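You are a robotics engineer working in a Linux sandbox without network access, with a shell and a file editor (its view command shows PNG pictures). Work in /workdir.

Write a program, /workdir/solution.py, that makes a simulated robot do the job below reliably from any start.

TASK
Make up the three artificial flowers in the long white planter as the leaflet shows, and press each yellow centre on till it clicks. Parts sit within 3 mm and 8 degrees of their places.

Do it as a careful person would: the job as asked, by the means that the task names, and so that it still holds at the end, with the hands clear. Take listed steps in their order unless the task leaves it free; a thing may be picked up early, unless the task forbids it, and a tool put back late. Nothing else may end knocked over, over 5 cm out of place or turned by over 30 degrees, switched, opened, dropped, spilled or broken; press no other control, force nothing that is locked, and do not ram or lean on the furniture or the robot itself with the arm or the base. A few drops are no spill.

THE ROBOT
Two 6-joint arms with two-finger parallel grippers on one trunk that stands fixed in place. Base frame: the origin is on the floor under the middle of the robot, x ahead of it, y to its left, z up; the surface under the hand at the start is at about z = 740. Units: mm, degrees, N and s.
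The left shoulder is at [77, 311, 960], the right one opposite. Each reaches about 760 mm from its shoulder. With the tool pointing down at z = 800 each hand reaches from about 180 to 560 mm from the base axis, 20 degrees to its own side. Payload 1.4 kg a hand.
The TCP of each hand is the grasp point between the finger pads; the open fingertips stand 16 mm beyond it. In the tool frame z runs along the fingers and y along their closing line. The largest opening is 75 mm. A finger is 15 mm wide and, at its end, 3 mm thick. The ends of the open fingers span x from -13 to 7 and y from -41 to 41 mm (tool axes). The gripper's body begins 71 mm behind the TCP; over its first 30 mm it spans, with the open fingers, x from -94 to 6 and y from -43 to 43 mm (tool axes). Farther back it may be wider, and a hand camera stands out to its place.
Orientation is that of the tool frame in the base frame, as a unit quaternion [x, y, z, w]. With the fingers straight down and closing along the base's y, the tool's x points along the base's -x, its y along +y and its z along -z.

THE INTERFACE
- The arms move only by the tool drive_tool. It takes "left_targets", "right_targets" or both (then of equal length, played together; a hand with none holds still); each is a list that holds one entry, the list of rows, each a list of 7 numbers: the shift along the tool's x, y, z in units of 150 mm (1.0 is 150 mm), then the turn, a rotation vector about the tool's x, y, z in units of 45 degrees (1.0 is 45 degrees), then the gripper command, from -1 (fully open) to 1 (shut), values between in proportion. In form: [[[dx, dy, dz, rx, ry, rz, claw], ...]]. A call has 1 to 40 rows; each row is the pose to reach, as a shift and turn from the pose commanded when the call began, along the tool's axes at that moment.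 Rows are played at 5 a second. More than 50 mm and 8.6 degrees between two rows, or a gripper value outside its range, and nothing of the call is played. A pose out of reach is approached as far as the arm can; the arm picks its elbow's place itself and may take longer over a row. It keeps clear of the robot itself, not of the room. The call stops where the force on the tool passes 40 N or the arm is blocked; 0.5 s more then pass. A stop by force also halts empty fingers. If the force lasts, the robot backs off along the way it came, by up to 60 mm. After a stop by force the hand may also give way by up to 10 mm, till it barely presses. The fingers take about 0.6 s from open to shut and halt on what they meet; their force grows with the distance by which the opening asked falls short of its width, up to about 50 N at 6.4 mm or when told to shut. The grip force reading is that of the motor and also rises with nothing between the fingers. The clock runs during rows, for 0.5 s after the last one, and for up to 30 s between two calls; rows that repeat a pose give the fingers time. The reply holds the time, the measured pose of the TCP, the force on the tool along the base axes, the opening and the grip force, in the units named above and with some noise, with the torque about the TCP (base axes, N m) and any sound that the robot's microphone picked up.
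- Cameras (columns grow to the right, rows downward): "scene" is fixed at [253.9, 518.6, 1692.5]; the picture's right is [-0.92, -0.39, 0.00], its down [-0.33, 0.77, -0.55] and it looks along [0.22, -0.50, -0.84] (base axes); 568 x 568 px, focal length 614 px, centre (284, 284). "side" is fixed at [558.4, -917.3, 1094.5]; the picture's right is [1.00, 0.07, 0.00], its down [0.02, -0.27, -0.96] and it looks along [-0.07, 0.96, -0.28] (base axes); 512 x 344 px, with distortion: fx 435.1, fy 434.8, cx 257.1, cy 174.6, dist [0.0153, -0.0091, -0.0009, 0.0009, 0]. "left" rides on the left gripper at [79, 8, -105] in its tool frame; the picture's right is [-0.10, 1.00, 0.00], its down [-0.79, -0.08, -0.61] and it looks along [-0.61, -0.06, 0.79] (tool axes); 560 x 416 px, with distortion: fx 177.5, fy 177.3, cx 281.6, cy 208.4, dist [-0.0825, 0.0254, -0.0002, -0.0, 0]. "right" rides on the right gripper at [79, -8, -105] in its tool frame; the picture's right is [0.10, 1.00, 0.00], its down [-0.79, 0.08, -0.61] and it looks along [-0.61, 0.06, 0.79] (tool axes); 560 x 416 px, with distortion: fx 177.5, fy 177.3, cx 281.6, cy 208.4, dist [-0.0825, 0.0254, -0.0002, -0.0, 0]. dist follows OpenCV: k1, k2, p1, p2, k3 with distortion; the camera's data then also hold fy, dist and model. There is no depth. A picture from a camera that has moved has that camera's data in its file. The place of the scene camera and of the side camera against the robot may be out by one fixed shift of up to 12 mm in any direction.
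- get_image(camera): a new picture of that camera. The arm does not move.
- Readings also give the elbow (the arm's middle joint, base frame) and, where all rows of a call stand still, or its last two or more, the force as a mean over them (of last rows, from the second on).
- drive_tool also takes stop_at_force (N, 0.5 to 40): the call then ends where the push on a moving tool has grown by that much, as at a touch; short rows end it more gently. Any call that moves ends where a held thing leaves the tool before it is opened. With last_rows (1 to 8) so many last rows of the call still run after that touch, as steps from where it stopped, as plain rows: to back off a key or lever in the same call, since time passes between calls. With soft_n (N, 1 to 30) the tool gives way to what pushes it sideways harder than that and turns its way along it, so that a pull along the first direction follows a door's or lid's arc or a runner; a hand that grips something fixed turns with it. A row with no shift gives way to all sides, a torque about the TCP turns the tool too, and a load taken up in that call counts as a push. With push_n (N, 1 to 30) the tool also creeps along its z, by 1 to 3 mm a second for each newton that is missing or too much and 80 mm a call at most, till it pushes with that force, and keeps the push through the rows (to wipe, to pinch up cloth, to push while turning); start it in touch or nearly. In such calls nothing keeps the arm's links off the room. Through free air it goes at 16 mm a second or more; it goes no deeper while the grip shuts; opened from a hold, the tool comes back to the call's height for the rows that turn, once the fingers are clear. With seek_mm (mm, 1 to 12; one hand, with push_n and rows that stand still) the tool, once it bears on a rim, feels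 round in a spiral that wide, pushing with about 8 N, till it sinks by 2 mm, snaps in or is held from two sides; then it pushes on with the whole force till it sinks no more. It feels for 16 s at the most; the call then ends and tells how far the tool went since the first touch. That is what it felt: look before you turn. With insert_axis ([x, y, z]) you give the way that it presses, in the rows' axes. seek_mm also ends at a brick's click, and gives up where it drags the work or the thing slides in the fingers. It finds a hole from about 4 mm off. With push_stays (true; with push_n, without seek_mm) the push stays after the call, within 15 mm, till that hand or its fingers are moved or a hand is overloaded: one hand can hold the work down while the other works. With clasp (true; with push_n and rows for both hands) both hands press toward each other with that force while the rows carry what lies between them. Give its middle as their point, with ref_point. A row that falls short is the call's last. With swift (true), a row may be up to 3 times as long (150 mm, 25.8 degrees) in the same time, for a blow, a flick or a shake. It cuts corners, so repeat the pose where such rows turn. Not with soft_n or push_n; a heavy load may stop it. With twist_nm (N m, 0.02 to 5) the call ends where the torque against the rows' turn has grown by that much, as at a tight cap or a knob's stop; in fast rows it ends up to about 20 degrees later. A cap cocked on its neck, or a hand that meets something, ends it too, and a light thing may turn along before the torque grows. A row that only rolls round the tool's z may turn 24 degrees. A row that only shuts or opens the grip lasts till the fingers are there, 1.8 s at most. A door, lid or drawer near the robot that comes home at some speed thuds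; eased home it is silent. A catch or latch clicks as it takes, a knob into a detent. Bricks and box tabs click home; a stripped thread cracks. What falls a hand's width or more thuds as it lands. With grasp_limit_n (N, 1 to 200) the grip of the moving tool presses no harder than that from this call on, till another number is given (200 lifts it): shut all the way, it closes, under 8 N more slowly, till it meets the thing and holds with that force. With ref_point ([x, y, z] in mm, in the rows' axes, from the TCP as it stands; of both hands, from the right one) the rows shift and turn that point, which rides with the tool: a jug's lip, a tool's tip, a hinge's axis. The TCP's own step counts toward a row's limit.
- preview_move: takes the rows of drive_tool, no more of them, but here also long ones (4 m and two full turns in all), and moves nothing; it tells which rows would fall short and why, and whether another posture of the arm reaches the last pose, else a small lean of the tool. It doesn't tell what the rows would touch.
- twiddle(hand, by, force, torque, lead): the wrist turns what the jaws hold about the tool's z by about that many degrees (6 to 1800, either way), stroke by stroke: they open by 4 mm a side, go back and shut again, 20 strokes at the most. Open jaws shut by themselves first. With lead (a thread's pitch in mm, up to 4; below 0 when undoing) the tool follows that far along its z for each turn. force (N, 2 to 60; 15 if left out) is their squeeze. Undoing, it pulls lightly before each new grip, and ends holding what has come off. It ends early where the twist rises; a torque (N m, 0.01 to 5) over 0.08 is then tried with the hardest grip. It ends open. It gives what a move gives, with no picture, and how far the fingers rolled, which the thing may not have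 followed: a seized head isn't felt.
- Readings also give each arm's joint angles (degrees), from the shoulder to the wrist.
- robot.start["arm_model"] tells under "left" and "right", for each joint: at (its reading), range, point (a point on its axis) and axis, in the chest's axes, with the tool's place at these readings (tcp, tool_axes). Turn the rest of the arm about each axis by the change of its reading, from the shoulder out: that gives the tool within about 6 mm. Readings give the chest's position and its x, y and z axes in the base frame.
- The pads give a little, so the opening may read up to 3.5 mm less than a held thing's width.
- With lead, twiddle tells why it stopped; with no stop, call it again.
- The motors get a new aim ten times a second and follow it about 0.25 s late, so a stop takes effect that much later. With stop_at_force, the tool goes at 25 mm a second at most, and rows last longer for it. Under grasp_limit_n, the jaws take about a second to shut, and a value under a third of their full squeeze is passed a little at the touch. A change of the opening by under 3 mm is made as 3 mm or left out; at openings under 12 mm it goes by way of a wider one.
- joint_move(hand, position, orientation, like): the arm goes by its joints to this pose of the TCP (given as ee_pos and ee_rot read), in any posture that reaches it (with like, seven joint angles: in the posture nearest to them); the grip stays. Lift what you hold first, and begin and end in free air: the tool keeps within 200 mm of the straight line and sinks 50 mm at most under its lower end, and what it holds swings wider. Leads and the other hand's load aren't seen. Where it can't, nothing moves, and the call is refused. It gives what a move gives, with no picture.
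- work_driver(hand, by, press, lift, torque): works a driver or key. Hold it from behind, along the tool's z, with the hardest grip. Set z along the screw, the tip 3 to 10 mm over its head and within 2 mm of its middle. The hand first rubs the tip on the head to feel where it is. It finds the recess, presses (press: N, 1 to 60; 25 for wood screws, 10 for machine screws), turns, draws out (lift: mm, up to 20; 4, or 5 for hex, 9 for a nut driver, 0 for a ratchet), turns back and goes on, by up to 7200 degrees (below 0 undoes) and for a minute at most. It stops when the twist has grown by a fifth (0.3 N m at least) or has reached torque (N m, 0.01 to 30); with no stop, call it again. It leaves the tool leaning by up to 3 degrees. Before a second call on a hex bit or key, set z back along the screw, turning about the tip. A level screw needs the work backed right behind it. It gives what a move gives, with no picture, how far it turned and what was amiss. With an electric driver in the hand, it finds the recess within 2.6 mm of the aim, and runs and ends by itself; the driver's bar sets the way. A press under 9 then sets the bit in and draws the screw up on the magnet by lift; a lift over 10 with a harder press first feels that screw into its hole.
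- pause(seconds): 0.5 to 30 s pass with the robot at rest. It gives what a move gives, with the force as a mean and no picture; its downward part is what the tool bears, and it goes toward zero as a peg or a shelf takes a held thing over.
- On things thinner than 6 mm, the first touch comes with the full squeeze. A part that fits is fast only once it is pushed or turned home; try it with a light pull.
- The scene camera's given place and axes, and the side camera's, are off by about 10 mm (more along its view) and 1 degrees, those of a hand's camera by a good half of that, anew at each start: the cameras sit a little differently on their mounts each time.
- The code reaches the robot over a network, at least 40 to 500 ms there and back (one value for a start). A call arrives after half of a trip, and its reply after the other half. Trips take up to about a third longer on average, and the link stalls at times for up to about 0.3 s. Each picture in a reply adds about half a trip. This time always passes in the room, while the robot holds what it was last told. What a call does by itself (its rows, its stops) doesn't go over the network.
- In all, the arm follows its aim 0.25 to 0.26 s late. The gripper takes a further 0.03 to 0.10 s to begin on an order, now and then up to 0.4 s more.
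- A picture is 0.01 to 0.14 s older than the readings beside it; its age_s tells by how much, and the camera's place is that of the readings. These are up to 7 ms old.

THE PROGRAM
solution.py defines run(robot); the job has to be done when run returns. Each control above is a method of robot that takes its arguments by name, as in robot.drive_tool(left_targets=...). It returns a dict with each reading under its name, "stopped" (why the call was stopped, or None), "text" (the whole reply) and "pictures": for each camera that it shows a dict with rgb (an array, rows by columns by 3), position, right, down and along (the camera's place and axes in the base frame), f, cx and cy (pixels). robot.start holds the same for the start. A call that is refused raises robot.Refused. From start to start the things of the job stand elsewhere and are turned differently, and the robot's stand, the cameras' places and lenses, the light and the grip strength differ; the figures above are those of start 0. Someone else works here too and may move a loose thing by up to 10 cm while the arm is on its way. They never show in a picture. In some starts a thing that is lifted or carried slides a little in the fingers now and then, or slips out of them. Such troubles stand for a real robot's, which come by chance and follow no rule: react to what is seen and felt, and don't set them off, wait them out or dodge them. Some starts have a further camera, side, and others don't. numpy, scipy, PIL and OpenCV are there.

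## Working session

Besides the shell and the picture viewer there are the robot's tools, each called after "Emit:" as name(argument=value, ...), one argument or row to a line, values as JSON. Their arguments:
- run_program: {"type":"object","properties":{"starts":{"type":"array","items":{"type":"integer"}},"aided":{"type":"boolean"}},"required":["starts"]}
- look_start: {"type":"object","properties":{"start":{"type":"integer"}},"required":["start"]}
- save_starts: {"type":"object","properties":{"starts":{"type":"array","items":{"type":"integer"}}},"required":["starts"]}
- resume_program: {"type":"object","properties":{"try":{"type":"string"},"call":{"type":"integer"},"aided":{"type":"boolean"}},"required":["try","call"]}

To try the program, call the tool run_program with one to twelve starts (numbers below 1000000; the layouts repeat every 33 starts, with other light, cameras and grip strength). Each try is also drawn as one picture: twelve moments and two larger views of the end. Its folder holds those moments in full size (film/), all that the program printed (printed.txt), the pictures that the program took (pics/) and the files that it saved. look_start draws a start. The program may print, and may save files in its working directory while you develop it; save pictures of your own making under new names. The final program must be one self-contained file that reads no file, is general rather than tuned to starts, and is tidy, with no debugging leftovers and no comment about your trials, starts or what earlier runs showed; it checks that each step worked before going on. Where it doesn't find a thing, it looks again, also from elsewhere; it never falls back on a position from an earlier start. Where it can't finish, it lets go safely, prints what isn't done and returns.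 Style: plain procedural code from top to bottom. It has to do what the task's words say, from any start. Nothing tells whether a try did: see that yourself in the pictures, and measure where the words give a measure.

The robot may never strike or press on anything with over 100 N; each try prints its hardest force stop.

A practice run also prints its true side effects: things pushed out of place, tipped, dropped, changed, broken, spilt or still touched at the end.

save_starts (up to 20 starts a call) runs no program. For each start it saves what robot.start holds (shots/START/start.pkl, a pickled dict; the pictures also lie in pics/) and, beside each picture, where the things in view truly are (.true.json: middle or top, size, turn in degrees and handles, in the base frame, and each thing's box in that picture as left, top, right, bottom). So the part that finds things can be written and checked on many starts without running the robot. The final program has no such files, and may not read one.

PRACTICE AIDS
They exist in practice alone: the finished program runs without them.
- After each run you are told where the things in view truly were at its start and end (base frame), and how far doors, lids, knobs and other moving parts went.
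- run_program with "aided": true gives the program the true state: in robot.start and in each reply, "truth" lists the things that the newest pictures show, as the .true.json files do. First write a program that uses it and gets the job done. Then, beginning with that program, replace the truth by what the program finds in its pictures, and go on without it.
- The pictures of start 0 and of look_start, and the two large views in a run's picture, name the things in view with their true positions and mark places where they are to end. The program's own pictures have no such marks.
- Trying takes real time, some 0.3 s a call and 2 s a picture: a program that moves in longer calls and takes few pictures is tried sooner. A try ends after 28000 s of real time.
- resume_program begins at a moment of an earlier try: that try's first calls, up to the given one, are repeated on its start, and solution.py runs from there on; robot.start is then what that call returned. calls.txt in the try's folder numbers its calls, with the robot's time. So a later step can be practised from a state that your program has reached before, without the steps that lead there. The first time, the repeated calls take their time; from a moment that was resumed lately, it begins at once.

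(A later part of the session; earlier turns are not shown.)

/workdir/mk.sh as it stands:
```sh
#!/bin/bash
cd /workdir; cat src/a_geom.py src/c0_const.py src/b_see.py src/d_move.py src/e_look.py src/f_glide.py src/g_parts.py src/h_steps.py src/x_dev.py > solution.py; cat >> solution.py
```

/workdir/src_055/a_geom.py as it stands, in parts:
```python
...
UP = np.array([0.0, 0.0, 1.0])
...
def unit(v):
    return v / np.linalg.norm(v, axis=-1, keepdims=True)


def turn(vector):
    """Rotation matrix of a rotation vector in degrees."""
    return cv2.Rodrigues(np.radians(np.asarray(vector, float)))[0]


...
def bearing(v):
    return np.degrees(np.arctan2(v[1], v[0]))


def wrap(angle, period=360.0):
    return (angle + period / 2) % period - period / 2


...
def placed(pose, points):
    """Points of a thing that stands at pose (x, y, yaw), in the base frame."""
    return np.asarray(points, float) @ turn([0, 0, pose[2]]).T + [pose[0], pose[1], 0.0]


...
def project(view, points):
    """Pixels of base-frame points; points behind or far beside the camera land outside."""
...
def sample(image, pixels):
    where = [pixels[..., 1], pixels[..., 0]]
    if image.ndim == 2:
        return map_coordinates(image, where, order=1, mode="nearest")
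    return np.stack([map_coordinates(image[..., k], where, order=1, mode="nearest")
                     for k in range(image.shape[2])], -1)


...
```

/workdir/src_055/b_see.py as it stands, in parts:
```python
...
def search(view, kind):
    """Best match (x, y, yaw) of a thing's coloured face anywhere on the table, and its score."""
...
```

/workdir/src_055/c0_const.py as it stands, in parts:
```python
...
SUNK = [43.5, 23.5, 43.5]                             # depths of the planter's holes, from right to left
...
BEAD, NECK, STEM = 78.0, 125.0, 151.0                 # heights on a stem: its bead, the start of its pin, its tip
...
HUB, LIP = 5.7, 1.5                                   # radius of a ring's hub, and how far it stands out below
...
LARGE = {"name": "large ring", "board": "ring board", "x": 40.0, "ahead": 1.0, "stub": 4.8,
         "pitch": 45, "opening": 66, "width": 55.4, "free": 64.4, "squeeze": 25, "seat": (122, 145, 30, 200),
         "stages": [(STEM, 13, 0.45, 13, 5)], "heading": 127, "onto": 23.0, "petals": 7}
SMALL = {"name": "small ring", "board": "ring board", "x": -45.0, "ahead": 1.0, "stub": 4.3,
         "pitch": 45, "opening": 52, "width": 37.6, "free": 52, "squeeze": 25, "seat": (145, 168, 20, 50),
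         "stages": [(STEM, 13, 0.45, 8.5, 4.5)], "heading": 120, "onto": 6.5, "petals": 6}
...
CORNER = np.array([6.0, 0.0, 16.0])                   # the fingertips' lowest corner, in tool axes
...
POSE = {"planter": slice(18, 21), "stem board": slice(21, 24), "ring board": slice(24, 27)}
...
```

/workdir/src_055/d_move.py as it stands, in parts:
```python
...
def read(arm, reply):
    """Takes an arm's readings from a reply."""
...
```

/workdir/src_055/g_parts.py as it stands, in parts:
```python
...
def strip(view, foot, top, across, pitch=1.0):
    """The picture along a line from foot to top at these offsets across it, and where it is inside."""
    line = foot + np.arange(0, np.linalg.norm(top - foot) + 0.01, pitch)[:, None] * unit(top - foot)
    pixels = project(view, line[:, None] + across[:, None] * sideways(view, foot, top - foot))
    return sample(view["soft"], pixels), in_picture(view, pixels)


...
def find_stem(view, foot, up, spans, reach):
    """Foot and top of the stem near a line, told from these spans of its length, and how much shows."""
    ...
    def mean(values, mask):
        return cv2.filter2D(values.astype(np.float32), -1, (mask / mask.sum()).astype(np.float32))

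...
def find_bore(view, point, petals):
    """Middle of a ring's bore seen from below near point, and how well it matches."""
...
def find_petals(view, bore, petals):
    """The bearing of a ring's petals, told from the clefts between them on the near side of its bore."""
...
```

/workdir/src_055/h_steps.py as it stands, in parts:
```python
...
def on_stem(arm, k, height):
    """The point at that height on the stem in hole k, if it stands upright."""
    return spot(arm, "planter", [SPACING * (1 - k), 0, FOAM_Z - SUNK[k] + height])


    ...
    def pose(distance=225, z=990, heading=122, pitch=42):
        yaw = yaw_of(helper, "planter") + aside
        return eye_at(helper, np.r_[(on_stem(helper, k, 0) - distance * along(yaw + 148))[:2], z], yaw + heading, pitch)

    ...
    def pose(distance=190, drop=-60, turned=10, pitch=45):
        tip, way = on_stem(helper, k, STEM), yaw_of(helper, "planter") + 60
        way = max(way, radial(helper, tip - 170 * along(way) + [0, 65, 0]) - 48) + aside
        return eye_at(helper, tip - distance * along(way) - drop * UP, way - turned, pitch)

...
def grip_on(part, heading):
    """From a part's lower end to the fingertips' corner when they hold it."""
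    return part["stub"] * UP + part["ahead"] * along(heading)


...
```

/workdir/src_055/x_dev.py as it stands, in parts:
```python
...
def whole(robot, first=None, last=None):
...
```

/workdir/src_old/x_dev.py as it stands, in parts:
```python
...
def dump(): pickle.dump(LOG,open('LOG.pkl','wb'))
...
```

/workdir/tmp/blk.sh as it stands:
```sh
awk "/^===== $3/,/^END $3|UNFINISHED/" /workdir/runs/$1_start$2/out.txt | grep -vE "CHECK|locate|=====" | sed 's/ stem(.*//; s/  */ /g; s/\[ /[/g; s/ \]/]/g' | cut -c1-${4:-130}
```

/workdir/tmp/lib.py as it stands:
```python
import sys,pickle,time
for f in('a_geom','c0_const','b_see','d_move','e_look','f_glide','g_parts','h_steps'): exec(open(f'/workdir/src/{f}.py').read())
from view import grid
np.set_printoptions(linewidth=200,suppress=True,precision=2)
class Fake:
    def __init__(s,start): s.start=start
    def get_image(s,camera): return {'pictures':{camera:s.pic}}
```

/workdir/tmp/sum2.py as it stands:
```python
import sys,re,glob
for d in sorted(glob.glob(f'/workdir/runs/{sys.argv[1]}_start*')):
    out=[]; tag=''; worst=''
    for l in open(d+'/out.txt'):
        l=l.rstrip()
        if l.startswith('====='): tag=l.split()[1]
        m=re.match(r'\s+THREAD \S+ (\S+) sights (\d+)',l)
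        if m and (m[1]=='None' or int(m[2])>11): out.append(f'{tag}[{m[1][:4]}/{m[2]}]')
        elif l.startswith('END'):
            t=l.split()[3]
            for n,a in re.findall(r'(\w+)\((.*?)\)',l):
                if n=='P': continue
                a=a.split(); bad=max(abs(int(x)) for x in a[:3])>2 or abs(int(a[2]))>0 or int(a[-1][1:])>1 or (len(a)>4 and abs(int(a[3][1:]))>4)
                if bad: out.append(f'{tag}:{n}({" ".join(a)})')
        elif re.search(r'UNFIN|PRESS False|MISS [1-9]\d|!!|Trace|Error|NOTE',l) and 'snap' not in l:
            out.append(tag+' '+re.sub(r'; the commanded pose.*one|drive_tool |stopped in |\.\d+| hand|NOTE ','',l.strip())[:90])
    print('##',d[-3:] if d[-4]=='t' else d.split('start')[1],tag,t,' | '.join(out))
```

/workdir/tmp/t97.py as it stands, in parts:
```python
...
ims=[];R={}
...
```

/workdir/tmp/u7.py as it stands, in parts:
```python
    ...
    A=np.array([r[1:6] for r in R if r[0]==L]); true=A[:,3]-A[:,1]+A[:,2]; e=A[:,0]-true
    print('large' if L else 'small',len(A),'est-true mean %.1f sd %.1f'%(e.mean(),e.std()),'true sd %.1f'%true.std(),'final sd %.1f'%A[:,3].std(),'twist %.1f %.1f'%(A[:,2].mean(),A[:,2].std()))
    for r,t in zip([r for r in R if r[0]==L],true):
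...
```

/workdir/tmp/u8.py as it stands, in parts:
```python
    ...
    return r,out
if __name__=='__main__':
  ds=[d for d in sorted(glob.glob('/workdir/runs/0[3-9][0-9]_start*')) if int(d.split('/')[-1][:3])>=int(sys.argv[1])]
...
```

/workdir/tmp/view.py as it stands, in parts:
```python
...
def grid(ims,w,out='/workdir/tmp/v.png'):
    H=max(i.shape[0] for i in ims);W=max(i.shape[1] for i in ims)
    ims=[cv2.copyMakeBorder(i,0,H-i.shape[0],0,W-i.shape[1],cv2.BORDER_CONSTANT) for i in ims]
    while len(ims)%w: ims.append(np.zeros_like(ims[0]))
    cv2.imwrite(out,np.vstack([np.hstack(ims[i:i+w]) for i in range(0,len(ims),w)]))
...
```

```bash
cd /workdir/tmp && cat > r1.py <<'E'
exec(open('lib.py').read())
import glob,re
from multiprocessing import Pool
def load(f):
    d=pickle.load(open(f,'rb')); rgb=cv2.imdecode(d['jpg'],1).astype(np.float32)
    d['rgb']=rgb; d['soft']=cv2.GaussianBlur(rgb,(0,0),SIG); return d
SIG=float(re.search(r'GaussianBlur\([^)]*\(0, 0\), ([0-9.]+)\)',open('../src/a_geom.py').read()).group(1))
def one(f):
    try:
        w=load(f); a=load(f.replace('_w','_a'))
    except Exception as e: return None
    tag=f.split('/')[-1][:2]; part=LARGE if tag[0]=='L' else SMALL; n='large' if tag[0]=='L' else 'small'
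    P=[t for t in w['truth'] if 'planter' in t['name']]; R=[t for t in w['truth'] if n in t['name'] and t['centre'][2]>850]
    if not P or not R: return None
    P=P[0]; pose=a['state'][POSE['planter']]
    to=lambda c: placed(pose,(np.array(c,float)-[*P['centre'][:2],0])@turn(P['yaw']*UP))
    tip=a['tcp']+a['tool']@CORNER
    R=min(R,key=lambda t:np.linalg.norm(to(t['centre'])-tip))
    if np.linalg.norm(to(R['centre'])-tip)>16: return None
    point=tip-grip_on(part,bearing(a['tool'][:,2]))
    bore,m=find_bore(w,point+3*UP,part['petals'])
    yaw=R['yaw']-P['yaw']+pose[2]
    old=wrap(find_petals(w,bore,part['petals'])-yaw,360/part['petals'])
    sp=np.arange(-36,36.01,0.5)
    return dict(f=f,tag=tag,m=m,yaw=yaw,tilt=R['tilt'],old=old,bore=bore,point=point,width=a['width'],head=bearing(a['tool'][:,2]),wat=w['at'],aat=a['at'],
      ws=strip(dict(w,soft=w['rgb']),bore-12*UP,bore+32*UP,sp,0.5)[0].astype('u1'),as_=strip(dict(a,soft=a['rgb']),point-12*UP,point+32*UP,sp,0.5)[0].astype('u1'))
if __name__=='__main__':
    F=sorted(f for f in glob.glob('../runs/0*/[LS][012]_w*.pkl') if int(f.split('/')[2][:3])>=36)
    with Pool(2) as p: D=[d for d in p.map(one,F,8) if d]
    pickle.dump(D,open('rings.pkl','wb')); print(len(F),len(D))
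    for T in('L0','L2','L1','S0','S2','S1'):
        e=np.array([d['old'] for d in D if d['tag']==T and d['m']>.5]); print(T,len(e),'mean %.1f sd %.1f'%(e.mean(),e.std()),'>5:',(abs(e)>5).sum(),'>8:',(abs(e)>8).sum())
E
time python r1.py
cat > r2.py <<'E'
exec(open('lib.py').read())
D=pickle.load(open('rings.pkl','rb')); rs=np.random.RandomState(0); ims=[]
for T in('S1','S0','L1','L0'):
    E=[d for d in D if d['tag']==T and d['m']>.5]; E=sorted(E,key=lambda d:-abs(d['old']))[:3]+[E[i] for i in rs.permutation(len(E))[:2]]
    for key in('ws','as_'):
        for d in E:
            im=cv2.resize(np.ascontiguousarray(d[key][::-1,:,::-1]),None,fx=2,fy=2,interpolation=cv2.INTER_CUBIC); per=360/(7 if T[0]=='L' else 6)
            at=d['wat'] if key=='ws' else d['aat']
            cv2.putText(im,'%s rel %.0f e %.0f el %.0f'%(T,wrap(d['yaw']-bearing(at-d['bore']),per),d['old'],np.degrees(np.arcsin(unit(at-d['bore'])[2]))),(3,172),0,.45,(0,255,255),1); ims.append(im)
grid(ims,5)
E
python r2.py
```

```text
855 855
L0 140 mean 0.5 sd 1.8 >5: 3 >8: 1
L2 142 mean 0.6 sd 1.9 >5: 1 >8: 0
L1 140 mean 0.1 sd 1.6 >5: 0 >8: 0
S0 141 mean 0.6 sd 2.0 >5: 5 >8: 0
S2 142 mean 1.9 sd 1.9 >5: 8 >8: 0
S1 134 mean 1.7 sd 2.4 >5: 12 >8: 1
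real	0m47.518s
user	1m21.860s
sys	0m9.031s
```

View /workdir/tmp/v.png

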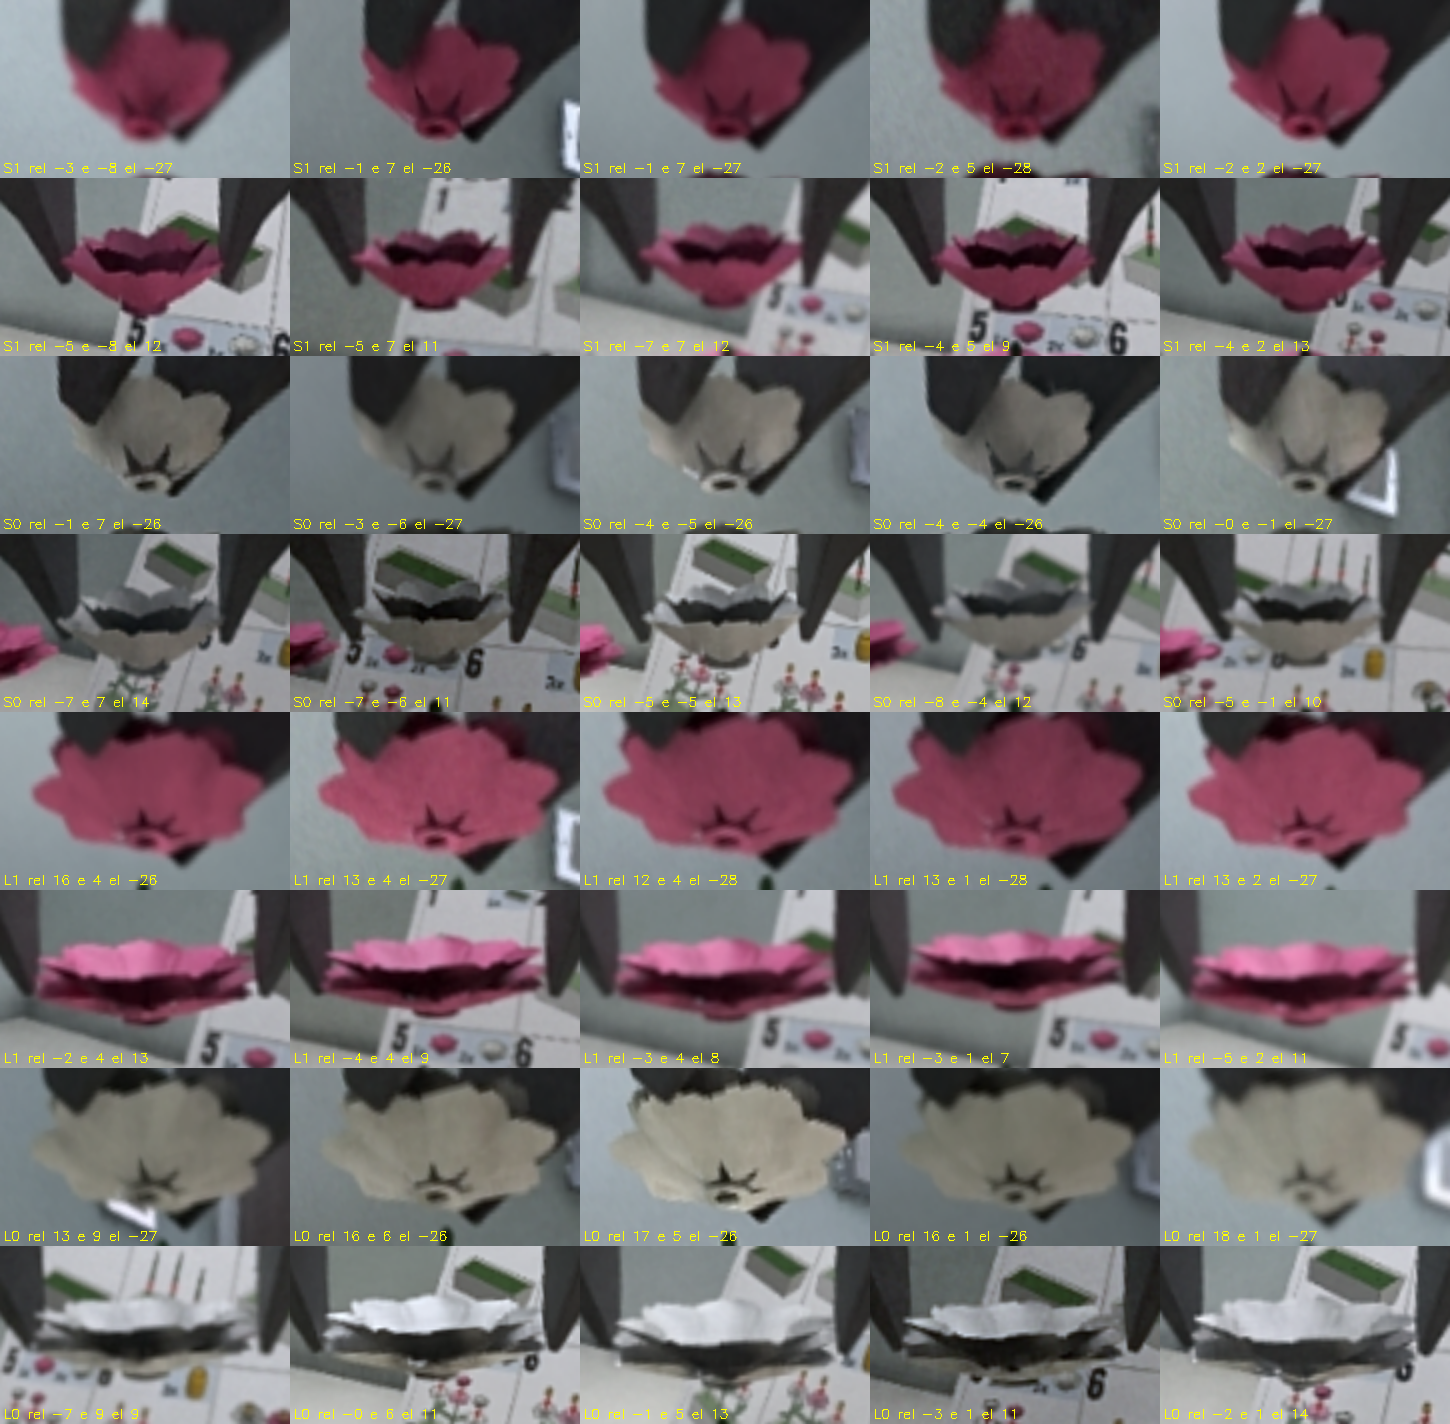

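```bash
cd /workdir/tmp && cat > r3.py <<'E'
exec(open('lib.py').read())
from r1 import load
D=pickle.load(open('rings.pkl','rb'))
th=np.arange(-120,120.1,1.0); out=[]; M={}
for T,slope in(('S',0.95),('L',0.5)):
    r=np.arange(4,34,0.2); acc=0;n=0; per=60 if T=='S' else 360/7
    for d in [d for d in D if d['tag'][0]==T and d['m']>.5 and d['tilt']<4][::2]:
        w=load(d['f']); b=bearing(w['at']-d['bore']); y=b+wrap(d['yaw']-b,per)
        R,A=np.meshgrid(r,np.radians(y+th),indexing='ij')
        P=d['bore']+np.stack([R*np.cos(A),R*np.sin(A),LIP+slope*(R-HUB)],-1)
        g=np.log(sample(w['rgb'].max(2),project(w,P))+4); acc=acc+g-np.median(g[30:50,100:140]); n+=1
    M[T]=acc/n; im=np.clip(170+130*M[T],0,255).astype('u1')[::-1]; im=cv2.cvtColor(cv2.resize(im,None,fx=4,fy=3),cv2.COLOR_GRAY2BGR)
    for rr in range(5,34,5): cv2.putText(im,str(rr),(0,int((34-rr)*15)+4),0,.4,(0,255,255),1)
    for a in range(-120,121,30): cv2.putText(im,str(a),((a+120)*4-8,12),0,.4,(0,255,255),1)
    out.append(im)
ims=[cv2.resize(cv2.imread(f'../runs/055_start1018/pics/{n}_left.png')[150:215,335:415][::-1,::-1],None,fx=4,fy=4,interpolation=cv2.INTER_CUBIC) for n in(587,591,597)]
out.append(np.hstack(ims)); grid(out,1)
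E
python r3.py
```

```text
(no output)
```

View /workdir/tmp/v.png

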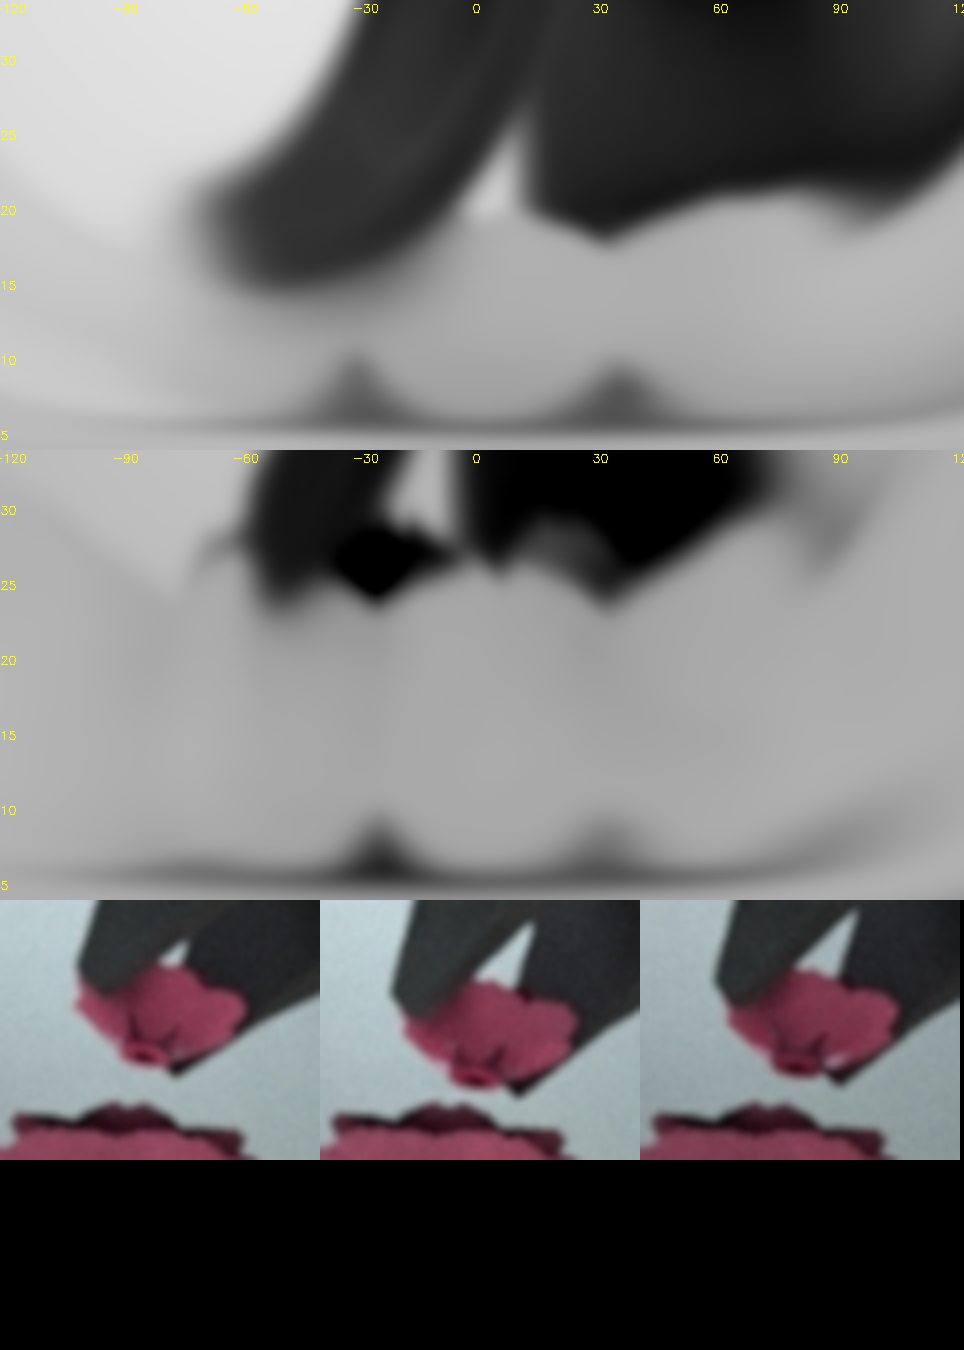

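```bash
cd /workdir && cat > solution.py <<'E'
def run(robot):
    r = robot.get_image(camera="right")
    print([(t["centre"], t["yaw"], t["tilt"]) for t in r.get("truth", []) if "small" in t["name"]], robot.start.get("right_width"))
    r = robot.pause(seconds=0.5)
    print(r["right_width"], r["right_ee_rot"], r["right_ee_pos"])
    print([t for t in r.get("truth", []) if "small" in t["name"]][:1])
E
cd tmp; python - <<'E'
import pickle,numpy as np
D=pickle.load(open('rings.pkl','rb'))
for T in 'LS':
    for lo,hi in((0,1),(2,2),(3,3),(4,5),(6,30)):
        e=np.array([d['old'] for d in D if d['tag'][0]==T and d['m']>.5 and lo<=d['tilt']<=hi]); print(T,lo,hi,len(e),'mean %.1f sd %.1f'%(e.mean(),e.std()) if len(e) else '')
    print(np.percentile([d['width'] for d in D if d['tag'][0]==T],[0,2,10,50,90,100]))
E
```

```text
L 0 1 148 mean 0.3 sd 1.7
L 2 2 223 mean 0.5 sd 1.8
L 3 3 45 mean 0.4 sd 1.9
L 4 5 4 mean 1.1 sd 1.9
L 6 30 2 mean -2.4 sd 0.7
[53.8 54.  56.  56.2 56.3 56.4]
S 0 1 128 mean 1.7 sd 1.9
S 2 2 209 mean 1.1 sd 2.3
S 3 3 56 mean 1.6 sd 2.0
S 4 5 23 mean 2.2 sd 2.1
S 6 30 1 mean 0.6 sd 0.0
[33.1   33.164 37.1   37.4   37.6   37.8  ]
```

Emit:
resume_program(
  try="055_start1018",
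  call=533,
  aided=true,
)

```text
start 1018: the program ran to its end; ended at 928 s after 2 calls; force stops 0; side effects: fl inner1 is still touched; picture: runs/059_start1018/film.png
truly, at the start (base frame, mm): flower planter middle [555.0, -44.0, 770.0], turned -79.0 degrees; flower stem middle [634.0, 361.0, 819.0], turned 99.0 degrees; leaf collar middle [565.0, 350.0, 772.0], turned 9.0 degrees; large petal ring middle [573.0, -320.0, 756.0], turned 96.0 degrees; small petal ring middle [496.0, -399.0, 757.0], turned 96.0 degrees; flower stem middle [645.0, 292.0, 819.0], turned 99.0 degrees; leaf collar middle [576.0, 281.0, 772.0], turned 9.0 degrees; large petal ring middle [580.0, -390.0, 756.0], turned 96.0 degrees; small petal ring middle [482.0, -260.0, 757.0], turned 96.0 degrees; flower stem middle [656.0, 223.0, 819.0], turned 99.0 degrees; leaf collar middle [587.0, 212.0, 772.0], turned 9.0 degrees; large petal ring middle [566.0, -250.0, 756.0], turned 96.0 degrees; small petal ring middle [489.0, -329.0, 757.0], turned 96.0 degrees; flower centre middle [498.0, 339.0, 770.0], turned 99.0 degrees; flower centre middle [509.0, 270.0, 770.0], turned 99.0 degrees; flower centre middle [520.0, 201.0, 770.0], turned 99.0 degrees
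truly, at the end (base frame, mm): flower planter middle [555.0, -44.0, 770.0], turned -79.0 degrees; flower stem middle [541.0, 25.0, 829.0], turned 68.0 degrees; leaf collar middle [541.0, 25.0, 839.0], turned 12.0 degrees; large petal ring middle [541.0, 25.0, 887.0], turned 127.0 degrees; small petal ring middle [568.0, -113.0, 897.0], turned 161.0 degrees; flower stem middle [555.0, -44.0, 849.0], turned 64.0 degrees; leaf collar middle [555.0, -44.0, 859.0], turned -45.0 degrees; large petal ring middle [554.0, -44.0, 907.0], turned 177.0 degrees; small petal ring middle [561.0, -44.0, 949.0], turned 160.0 degrees; flower stem middle [568.0, -113.0, 829.0], turned 66.0 degrees; leaf collar middle [568.0, -113.0, 839.0], turned 9.0 degrees; large petal ring middle [568.0, -112.0, 887.0], turned 126.0 degrees; small petal ring middle [541.0, 25.0, 897.0], turned 160.0 degrees; flower centre middle [509.0, 270.0, 770.0], turned 99.0 degrees; flower centre middle [520.0, 201.0, 770.0], turned 99.0 degrees; flower leaflet middle [846.0, -61.0, 873.0], turned -86.0 degrees
[([568.0, -113.0, 897.0], 161.0, 0), ([561.0, -44.0, 949.0], 160.0, 2), ([541.0, 25.0, 897.0], 160.0, 0)] 37.2
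37.2 [-0.339, 0.853, 0.149, 0.368] [560.2, -48.6, 960.3]
[{'name': 'small petal ring', 'centre': [568.0, -113.0, 897.0], 'size': [42.0, 39.0, 19.0], 'yaw': 161.0, 'tilt': 0, 'foot_top_z': [888.0, 907.0]}]
```

```bash
cd /workdir && ./mk.sh <<'E'
def run(robot): whole(robot)
E
python -m py_compile solution.py
```

```text
(no output)
```

Emit:
run_program(
  starts=[1018,1021,1020],
  aided=true,
)

```text
start 1018: the program ran to its end; ended at 1283 s after 802 calls; force stops 0; side effects: none; picture: runs/060_start1018/film.png
truly, at the start (base frame, mm): flower planter middle [555.0, -44.0, 770.0], turned -79.0 degrees; flower stem middle [634.0, 361.0, 819.0], turned 99.0 degrees; leaf collar middle [565.0, 350.0, 772.0], turned 9.0 degrees; large petal ring middle [573.0, -320.0, 756.0], turned 96.0 degrees; small petal ring middle [496.0, -399.0, 757.0], turned 96.0 degrees; flower stem middle [645.0, 292.0, 819.0], turned 99.0 degrees; leaf collar middle [576.0, 281.0, 772.0], turned 9.0 degrees; large petal ring middle [580.0, -390.0, 756.0], turned 96.0 degrees; small petal ring middle [482.0, -260.0, 757.0], turned 96.0 degrees; flower stem middle [656.0, 223.0, 819.0], turned 99.0 degrees; leaf collar middle [587.0, 212.0, 772.0], turned 9.0 degrees; large petal ring middle [566.0, -250.0, 756.0], turned 96.0 degrees; small petal ring middle [489.0, -329.0, 757.0], turned 96.0 degrees; flower centre middle [498.0, 339.0, 770.0], turned 99.0 degrees; flower centre middle [509.0, 270.0, 770.0], turned 99.0 degrees; flower centre middle [520.0, 201.0, 770.0], turned 99.0 degrees
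truly, at the end (base frame, mm): flower planter middle [557.0, -46.0, 770.0], turned -79.0 degrees; flower stem middle [543.0, 22.0, 829.0], turned 68.0 degrees; leaf collar middle [544.0, 22.0, 839.0], turned 11.0 degrees; large petal ring middle [543.0, 23.0, 887.0], turned 125.0 degrees; small petal ring middle [569.0, -115.0, 897.0], turned 160.0 degrees; flower stem middle [557.0, -46.0, 849.0], turned 64.0 degrees; leaf collar middle [557.0, -45.0, 859.0], turned -44.0 degrees; large petal ring middle [556.0, -46.0, 907.0], turned 177.0 degrees; small petal ring middle [556.0, -46.0, 917.0], turned 160.0 degrees; flower stem middle [570.0, -114.0, 829.0], turned 64.0 degrees; leaf collar middle [569.0, -114.0, 839.0], turned 11.0 degrees; large petal ring middle [569.0, -114.0, 887.0], turned 126.0 degrees; small petal ring middle [543.0, 22.0, 897.0], turned 160.0 degrees; flower centre middle [543.0, 22.0, 906.0], turned 58.0 degrees; flower centre middle [557.0, -46.0, 926.0], turned 56.0 degrees; flower centre middle [570.0, -114.0, 906.0], turned 51.0 degrees

start 1021: the program ran to its end; ended at 1169 s after 1149 calls; force stops 0; side effects: none; picture: runs/060_start1021/film.png
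truly, at the start (base frame, mm): flower planter middle [555.0, -40.0, 770.0], turned -110.0 degrees; flower stem middle [620.0, 396.0, 819.0], turned 97.0 degrees; leaf collar middle [551.0, 387.0, 772.0], turned 7.0 degrees; large petal ring middle [562.0, -324.0, 756.0], turned 96.0 degrees; small petal ring middle [485.0, -404.0, 757.0], turned 96.0 degrees; flower stem middle [629.0, 326.0, 819.0], turned 97.0 degrees; leaf collar middle [559.0, 318.0, 772.0], turned 7.0 degrees; large petal ring middle [569.0, -394.0, 756.0], turned 96.0 degrees; small petal ring middle [470.0, -265.0, 757.0], turned 96.0 degrees; flower stem middle [637.0, 257.0, 819.0], turned 97.0 degrees; leaf collar middle [568.0, 248.0, 772.0], turned 7.0 degrees; large petal ring middle [554.0, -255.0, 756.0], turned 96.0 degrees; small petal ring middle [477.0, -334.0, 757.0], turned 96.0 degrees; flower centre middle [483.0, 379.0, 770.0], turned 97.0 degrees; flower centre middle [492.0, 310.0, 770.0], turned 97.0 degrees; flower centre middle [500.0, 240.0, 770.0], turned 97.0 degrees
truly, at the end (base frame, mm): flower planter middle [555.0, -40.0, 770.0], turned -110.0 degrees; flower stem middle [579.0, 26.0, 829.0], turned 59.0 degrees; leaf collar middle [579.0, 26.0, 839.0], turned -22.0 degrees; large petal ring middle [579.0, 26.0, 887.0], turned 94.0 degrees; small petal ring middle [530.0, -106.0, 897.0], turned 128.0 degrees; flower stem middle [555.0, -40.0, 849.0], turned 61.0 degrees; leaf collar middle [555.0, -40.0, 859.0], turned -75.0 degrees; large petal ring middle [554.0, -40.0, 907.0], turned 146.0 degrees; small petal ring middle [555.0, -40.0, 917.0], turned 129.0 degrees; flower stem middle [531.0, -106.0, 829.0], turned 60.0 degrees; leaf collar middle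 [531.0, -105.0, 839.0], turned -20.0 degrees; large petal ring middle [530.0, -105.0, 887.0], turned 95.0 degrees; small petal ring middle [579.0, 25.0, 897.0], turned 126.0 degrees; flower centre middle [579.0, 26.0, 906.0], turned 63.0 degrees; flower centre middle [555.0, -40.0, 926.0], turned 57.0 degrees; flower centre middle [531.0, -106.0, 906.0], turned 51.0 degrees

start 1020: the program ran to its end; ended at 949 s after 728 calls; force stops 0; side effects: none; picture: runs/060_start1020/film.png
truly, at the start (base frame, mm): flower planter middle [541.0, -40.0, 770.0], turned -102.0 degrees; flower stem middle [632.0, 373.0, 819.0], turned 97.0 degrees; leaf collar middle [563.0, 364.0, 772.0], turned 7.0 degrees; large petal ring middle [573.0, -324.0, 756.0], turned 103.0 degrees; small petal ring middle [507.0, -412.0, 757.0], turned 103.0 degrees; flower stem middle [641.0, 304.0, 819.0], turned 97.0 degrees; leaf collar middle [572.0, 295.0, 772.0], turned 7.0 degrees; large petal ring middle [589.0, -392.0, 756.0], turned 103.0 degrees; small petal ring middle [475.0, -276.0, 757.0], turned 103.0 degrees; flower stem middle [650.0, 234.0, 819.0], turned 97.0 degrees; leaf collar middle [580.0, 225.0, 772.0], turned 7.0 degrees; large petal ring middle [558.0, -255.0, 756.0], turned 103.0 degrees; small petal ring middle [491.0, -344.0, 757.0], turned 103.0 degrees; flower centre middle [495.0, 356.0, 770.0], turned 97.0 degrees; flower centre middle [504.0, 287.0, 770.0], turned 97.0 degrees; flower centre middle [513.0, 217.0, 770.0], turned 97.0 degrees
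truly, at the end (base frame, mm): flower planter middle [541.0, -40.0, 770.0], turned -102.0 degrees; flower stem middle [555.0, 28.0, 829.0], turned 63.0 degrees; leaf collar middle [555.0, 28.0, 839.0], turned -12.0 degrees; large petal ring middle [554.0, 28.0, 887.0], turned 155.0 degrees; small petal ring middle [526.0, -109.0, 897.0], turned 137.0 degrees; flower stem middle [540.0, -40.0, 849.0], turned 63.0 degrees; leaf collar middle [541.0, -41.0, 859.0], turned -66.0 degrees; large petal ring middle [540.0, -40.0, 907.0], turned 155.0 degrees; small petal ring middle [540.0, -41.0, 917.0], turned 137.0 degrees; flower stem middle [526.0, -109.0, 829.0], turned 63.0 degrees; leaf collar middle [526.0, -108.0, 839.0], turned -10.0 degrees; large petal ring middle [525.0, -108.0, 887.0], turned 104.0 degrees; small petal ring middle [555.0, 28.0, 897.0], turned 137.0 degrees; flower centre middle [555.0, 28.0, 906.0], turned 61.0 degrees; flower centre middle [540.0, -40.0, 926.0], turned 55.0 degrees; flower centre middle [526.0, -109.0, 906.0], turned 50.0 degrees
```

```bash
cd /workdir; cp tmp/final_055.py solution.py; python tmp/sum2.py 060 | cut -c1-200 | head -30; for s in 1018 1020; do for t in S1 S2; do bash tmp/blk.sh 060 $s $t 170 | grep -E "roll|END" | sed 's/.*twist/twist/; s/stems.*roll/roll/'; done; done; bash tmp/blk.sh 060 1021 Y2 150 | head -60
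```

```text
## 1018 Y1 1274.5 s0 shift s0 left planter 23
## 1020 Y1 943.4 
## 1021 Y1 1164.1 Y2[None/62] | Y2 watch again Y2 7 | Y2[7.98/95]
twist [-1.7 2.5 -0.1] roll 2.5 2.5 spin 0.0 (560 -43 948 y160 t2)
twist [-1.3 1.9 0.1] roll 4.0 3.2 spin 0.0 (558 -45 946 y160 t2)
twist [-0.8 0.8 0.1] roll 2.9 3.1 spin 0.0 (554 -46 943 y160 t1)
twist [-1. 1. 0.1] roll 0.4 2.4 spin 0.0 (555 -46 944 y160 t1)
twist [-1. 1. 0.1] roll 0.4 2.0 spin 0.0 (555 -46 944 y160 t1)
twist [-1.1 1.2 0.1] roll 4.0 2.4 spin 0.0 (555 -46 944 y160 t1)
END S1 t 990.9 st(0 0 0 t0) co(0 1 0 y0 t0) la(-2 0 0 y-1 t0) sm(-1 0 0 y-1 t0) P(557 -46 y-79)
twist [-1.8 2.5 -0.3] roll 3.8 3.8 spin -0.3 (549 25 928 y160 t3)
twist [-1.5 1.7 -0.2] roll -1.3 1.2 spin 0.0 (546 24 926 y160 t2)
twist [-1.3 1.4 -0.2] roll 2.5 1.7 spin 0.0 (545 24 925 y160 t2)
twist [-1.1 1.1 -0.2] roll 4.0 2.3 spin 0.0 (544 23 925 y160 t2)
END S2 t 910.5 st(0 0 0 t0) co(0 0 0 y0 t0) la(-1 1 0 y-2 t0) sm(0 0 0 y-1 t0) P(557 -46 y-79)
twist [-1.1 3.1 -1.] roll 4.5 4.5 spin -1.1 (543 -38 949 y137 t3)
twist [-0.7 2.6 0.1] roll 1.8 3.1 spin 0.0 (541 -40 947 y137 t2)
END S1 t 746.5 st(0 0 0 t0) co(0 -1 0 y1 t0) la(-1 0 0 y0 t0) sm(-1 0 0 y-1 t0) P(541 -40 y-102)
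twist [-0.6 2.7 -0.1] roll 3.5 3.5 spin 0.0 (557 32 927 y137 t2)
twist [-0.1 2.7 0.2] roll 2.3 2.9 spin 0.0 (557 30 926 y136 t2)
twist [-0. 2.5 0.2] roll 3.3 3.0 spin 0.0 (556 30 926 y136 t2)
twist [0.1 2.4 0.2] roll 1.3 2.6 spin 0.0 (556 29 926 y136 t2)
END S2 t 688.9 st(0 0 0 t0) co(0 0 0 y0 t0) la(-1 0 0 y0 t0) sm(0 0 0 y-1 t0) P(541 -40 y-102)
 LEVEL 0 [1.5 0.7 1.1] [-0. -1.1 0.5] rest 0.2 match 3.2
 LEVEL 1 [-0.4 0.9 -0.6] [-0. -1.5 0.5] rest 0.2 match 3.1
 LEVEL 2 [-0.2 0.4 -0.5] [-0. -1.6 0.5] rest 0.2 match 3.0
 claw 0 11.0 (483 379 770 y97 t0)
 lift 25.0 [3.3 0.4 30.4] w 11.0 (486 380 801 y97 t1)
 1 miss [-2.2 -2.7] h 17.9 twist [1.3 2.5 -0.3] stems 0.57 0.96 match [2.68 2.45] neck 2.4 1.30 side 3.1 -2.6 (579 25 932 y63 t3)
 dip 7.1 [-1.1 0.5 -10.8] (578 25 921 y63 t2)
 2 miss [4.5 2.3] h 6.6 twist [1.2 1.1 0.4] stems 0.66 0.96 match [3.29 2.58] neck 2.4 1.00 (576 23 920 y62 t1)
 3 miss [1.3 0.5] h 9.1 twist [1. 2. -0.5] stems 0.66 0.95 match [3.22 2.51] neck 2.4 1.00 (579 25 923 y63 t2)
 4 miss [0.1 -0.9] h 8.9 twist [0.8 2.2 -0.8] stems 0.65 0.95 match [3.1 2.44] neck 2.4 1.00 (580 26 923 y63 t2)
 5 miss [-5.1 -3.2] h 10.1 twist [1. 2.6 -0.8] stems 0.65 0.96 match [2.94 2.3] neck 2.4 1.00 (582 25 924 y63 t3)
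 6 miss [-1.1 -2.8] h 12.0 twist [0.4 1.3 -0.5] stems 0.63 0.94 match [2.92 2.51] neck 2.4 1.00 (579 25 927 y63 t1)
 7 miss [-1.4 -1.1] h 12.3 twist [0.9 1.1 0.2] stems 0.65 0.97 match [2.87 2.45] neck 2.4 1.00 (577 22 927 y62 t1)
 8 miss [0.8 1.1] h 12.4 twist [1.1 1. 0.5] stems 0.61 0.95 match [2.92 2.41] neck 2.4 1.00 (576 21 927 y62 t1)
 9 miss [0.1 0.5] h 12.1 twist [1.1 1. 0.5] stems 0.60 0.94 match [2.96 2.54] neck 2.4 1.00 (577 21 927 y62 t1)
 10 miss [-0.2 -0.] h 12.2 twist [1. 1. 0.3] stems 0.61 0.95 match [2.95 2.7] neck 2.4 1.00 (577 22 927 y62 t1)
 aligned 12.230785909266615
 dip 22.2 [2.4 -0.3 -13.3] (579 21 913 y62 t1)
 dip -11.1 [-0.7 -0.1 8.2] (579 21 921 y62 t1)
 11 miss [-1.9 2.4] h 7.3 twist [1. 1. 0.3] stems 0.62 0.95 match [3.34 2.56] neck 2.4 1.00 (579 21 921 y62 t1)
 dip -5.7 [-0.3 -1.1 3.9] (579 21 925 y62 t1)
 12 miss [2.1 2.2] h 9.1 twist [0.6 0.9 0.] stems 0.60 0.95 match [3.18 2.54] neck 2.4 1.00 (578 23 923 y62 t1)
 13 miss [-3.6 -3.7] h 8.4 twist [0.2 1.1 -0.7] stems 0.60 0.95 match [3.36 2.36] neck 2.4 1.00 (579 26 923 y63 t1)
 14 miss [-1. 0.3] h 8.8 twist [0.8 0.8 0.3] stems 0.64 0.94 match [3.12 2.59] neck 2.4 1.00 (577 23 923 y62 t1)
 15 miss [-0.5 0.3] h 8.3 twist [0.7 0.7 0.3] stems 0.62 0.96 match [3.39 2.61] neck 2.4 1.00 (577 23 923 y62 t1)
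 16 miss [-0.5 0.1] h 8.1 twist [0.7 0.7 0.3] stems 0.63 0.97 match [3.3 2.48] neck 2.4 1.00 (577 23 923 y62 t1)
 17 miss [3.8 2.5] h 7.9 twist [0.5 0.4 0.3] stems 0.61 0.95 match [3.23 2.5] neck 2.4 1.00 (576 23 922 y62 t0)
 18 miss [0.6 0.6] h 9.7 twist [0.3 1.2 -0.6] stems 0.59 0.95 match [3.29 2.45] neck 2.4 1.00 (579 25 924 y63 t1)
 19 miss [-3.3 -2.8] h 9.6 twist [0.2 1.3 -0.8] stems 0.61 0.96 match [3.18 2.49] neck 2.4 1.00 (580 26 924 y63 t1)
 20 miss [-2.3 -1.7] h 8.4 twist [0.5 0.9 -0.1] stems 0.62 0.94 match [3.25 2.41] neck 2.4 1.00 (578 24 923 y63 t1)
 21 miss [0.6 0.1] h 7.7 twist [0.6 0.4 0.4] stems 0.59 0.95 match [3.22 2.58] neck 2.4 1.00 (576 23 922 y62 t0)
 22 miss [0.5 0.2] h 7.8 twist [0.6 0.5 0.3] stems 0.62 0.96 match [3.36 2.51] neck 2.4 1.00 (576 23 922 y62 t0)
 aligned 7.75605036228967
 dip 17.8 [2.5 -1.8 -9.] (578 21 913 y62 t0)
 dip -11.2 [-1.3 1.6 5.] (577 22 918 y62 t0)
 23 miss [-1. 0.8] h 3.2 twist [0.5 0.2 0.3] stems 0.62 0.94 match [3.35 2.5] neck 2.4 1.00 (577 22 918 y62 t0)
 dip -8.1 [0.1 -0.4 5.] (577 22 923 y62 t1)
 24 miss [3.8 2.5] h 7.5 twist [0.5 0.3 0.3] stems 0.59 0.96 match [3.47 2.51] neck 2.4 1.00 (576 23 922 y62 t0)
 25 miss [-2.4 -2.9] h 8.0 twist [0.1 0.9 -0.8] stems 0.62 0.95 match [3.38 2.6] neck 2.4 1.00 (578 26 923 y63 t1)
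 26 miss [-0.8 -1.5] h 7.4 twist [0.3 0.5 -0.1] stems 0.60 0.95 match [3.37 2.44] neck 2.4 1.00 (577 24 922 y63 t0)
 27 miss [-1. -1.] h 7.1 twist [0.5 0.4 0.1] stems 0.61 0.96 match [3.49 2.45] neck 2.4 1.00 (576 23 922 y62 t0)
 28 miss [-0.7 -0.7] h 7.3 twist [0.6 0.3 0.3] stems 0.61 0.96 match [3.35 2.53] neck 2.4 1.00 (576 23 922 y62 t0)
 29 miss [0.8 0.6] h 7.5 twist [0.7 0.3 0.4] stems 0.61 0.95 match [3.38 2.5] neck 2.4 1.00 (576 23 922 y62 t0)
 30 miss [-0.3 -0.4] h 7.2 twist [0.5 0.4 0.2] stems 0.62 0.95 match [3.44 2.56] neck 2.4 1.00 (576 23 922 y62 t0)
 aligned 7.205127022282795
 dip 17.2 [2.3 -1.5 -9.] (578 22 913 y62 t0)
 dip -11.8 [-0.7 0.8 6.2] (578 22 919 y62 t0)
 31 miss [1.4 3.3] h 4.9 twist [0.6 0.5 0.2] stems 0.61 0.96 match [3.54 2.52] neck 2.4 1.00 (578 22 919 y62 t0)
 dip -5.4 [0.3 0.1 5.5] (578 22 925 y62 t1)
 32 miss [-2.5 -1.3] h 10.5 twist [0.5 1.2 -0.5] stems 0.57 0.95 match [3.15 2.48] neck 2.4 1.00 (579 24 925 y63 t1)
 33 miss [-2. -1.8] h 8.1 twist [0.5 0.6 0.1] stems 0.61 0.96 match [3.45 2.53] neck 2.4 1.00 (577 24 923 y62 t1)
 34 miss [0.7 0.6] h 7.9 twist [0.8 0.2 0.7] stems 0.63 0.95 match [3.28 2.52] neck 2.4 1.00 (575 22 923 y62 t0)
 35 miss [0.8 0.7] h 8.0 twist [0.8 0.2 0.6] stems 0.59 0.95 match [3.3 2.59] neck 2.4 1.00 (575 22 923 y62 t0)
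 36 miss [0.2 -0.1] h 7.9 twist [0.7 0.3 0.5] stems 0.59 0.96 match [3.26 2.49] neck 2.4 1.00 (575 22 923 y62 t0)
 37 miss [0.2 -0.1] h 8.2 twist [0.8 0.2 0.5] stems 0.62 0.97 match [3.38 2.65] neck 2.4 1.00 (575 22 923 y62 t0)
 38 miss [1. 1.2] h 8.7 twist [0.8 0.2 0.7] stems 0.60 0.95 match [3.32 2.64] neck 2.4 1.00 (575 22 923 y62 t0)
 39 miss [1.4 1.2] h 8.7 twist [0.8 0.3 0.5] stems 0.59 0.94 match [3.31 2.6] neck 2.4 1.00 (575 22 923 y62 t0)
 40 miss [-1.3 -0.3] h 8.9 twist [0.7 0.6 0.3] stems 0.59 0.95 match [3.23 2.57] neck 2.4 1.00 (576 23 924 y62 t1)
 41 miss [0.7 0.7] h 9.0 twist [0.7 0.4 0.5] stems 0.58 0.95 match [3.27 2.69] neck 2.4 1.00 (576 22 923 y62 t0)
 42 miss [-0.7 -0.6] h 8.7 twist [0.7 0.4 0.3] stems 0.62 0.96 match [3.27 2.56] neck 2.4 1.00 (576 23 924 y62 t0)
```

```bash
cd /workdir/tmp && cat > r4.py <<'E'
exec(open('lib.py').read())
from r1 import load
import glob
ims=[]
for n in sys.argv[2:]:
    v=load(f'../runs/{sys.argv[1]}/{n}.pkl'); k=int(n[1]); arm={'state':v['state']}
    foot=on_stem(arm,k,3); st,sc=find_stem(v,foot,UP,[(int(SUNK[k])+6,70),(102,121)],14)
    P=[t for t in v['truth'] if 'planter' in t['name']]
    im=cv2.resize(v['rgb'][...,::-1].astype('u1'),None,fx=4,fy=4,interpolation=cv2.INTER_CUBIC)
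    for h in list(range(int(SUNK[k])+6,70,5))+list(range(102,121,5))+[151]:
        p=project(v,st[0]+(st[1]-st[0])*h/STEM); cv2.circle(im,tuple(((p+.5)*4).astype(int)),2,(0,0,255),-1)
        p=project(v,foot+h*UP); cv2.circle(im,tuple(((p+.5)*4).astype(int)),1,(255,255,0),-1)
    c=((project(v,foot+110*UP)+.5)*4).astype(int); x0=np.clip(c[0]-200,0,im.shape[1]-400); y0=np.clip(c[1]-380,0,im.shape[0]-720)
    im=np.ascontiguousarray(im[y0:y0+720,x0:x0+400][::-1,::-1]); cv2.putText(im,'%s %.2f'%(n,sc),(4,16),0,.6,(0,255,255),1); ims.append(im)
grid(ims,4)
E
ls ../runs/060_start1021/Y2_[aw]*.pkl | xargs -n1 basename | tr '\n' ' '; python r4.py 060_start1021 Y2_a10 Y2_w10 Y2_a22 Y2_a1; bash blk.sh 060 1021 Y2 150 | grep -E "aligned|NOTE" -B1 | cut -c1-140 | tail -32
```

```text
Y2_a1.pkl Y2_a10.pkl Y2_a22.pkl Y2_a30.pkl Y2_a43.pkl Y2_a47.pkl Y2_a54.pkl Y2_a56.pkl Y2_a62.pkl Y2_a66.pkl Y2_a83.pkl Y2_a85.pkl Y2_a9.pkl Y2_a91.pkl Y2_a95.pkl Y2_w1.pkl Y2_w10.pkl Y2_w22.pkl Y2_w30.pkl Y2_w43.pkl Y2_w47.pkl Y2_w54.pkl Y2_w56.pkl Y2_w62.pkl Y2_w66.pkl Y2_w83.pkl Y2_w85.pkl Y2_w9.pkl Y2_w91.pkl Y2_w95.pkl  43 miss [0.3 0.5] h 8.9 twist [0.8 0.4 0.5] stems 0.60 0.95 match [3.26 2.47] neck 2.4 1.00 (576 22 924 y62 t0)
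 aligned 8.909013498325521
--
 47 miss [0.7 -0.3] h 9.0 twist [0.6 0.3 0.2] stems 0.63 0.96 match [3.33 2.63] neck 2.4 1.00 (576 23 924 y62 t0)
 aligned 9.010594290231666
--
 54 miss [-0.1 0.4] h 7.0 twist [0.6 0.3 0.4] stems 0.60 0.96 match [3.25 2.55] neck 2.4 1.00 (576 22 922 y62 t0)
 aligned 6.977561710937266
--
 56 miss [-0.4 -0.9] h 6.5 twist [0.4 0.1 0.2] stems 0.61 0.96 match [3.49 2.71] neck 2.4 1.00 (576 23 922 y62 t0)
 aligned 6.536999835862275
--
 62 miss [0.3 0.9] h 8.2 twist [0.8 0. 0.6] stems 0.59 0.95 match [3.26 2.57] neck 2.4 1.00 (576 22 923 y62 t0)
 aligned 8.198496473149703
--
 lift 35.0 [1. -0.4 33.] w 11.0 (579 20 954 y62 t0)
 NOTE watch again Y2 7
--
 66 miss [0.2 0.1] h 16.3 twist [1.9 2. 0.5] stems 0.59 0.91 match [2.58 2.54] neck 2.9 1.00 (577 22 931 y62 t2)
 aligned 16.335685447053606
--
 83 miss [-0.1 -0.] h 7.8 twist [1.6 1.1 0.6] stems 0.60 0.90 match [2.88 2.33] neck 2.9 1.00 (577 23 923 y62 t2)
 aligned 7.824989132157725
--
 85 miss [-0.1 -0.3] h 12.7 twist [1.8 1.5 0.6] stems 0.59 0.91 match [2.65 2.35] neck 2.9 1.00 (577 23 928 y62 t2)
 aligned 12.673539916097297
--
 91 miss [-0. 0.3] h 10.3 twist [1.7 1.2 0.6] stems 0.62 0.89 match [2.86 2.45] neck 2.9 1.00 (577 23 925 y62 t2)
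 aligned 10.270517816698657
--
 95 miss [0.5 -0.] h 6.4 twist [1. 1.2 -0.4] stems 0.62 0.90 match [3.33 2.24] neck 2.9 1.00 (579 26 921 y63 t1)
 aligned 6.437918655542944
```

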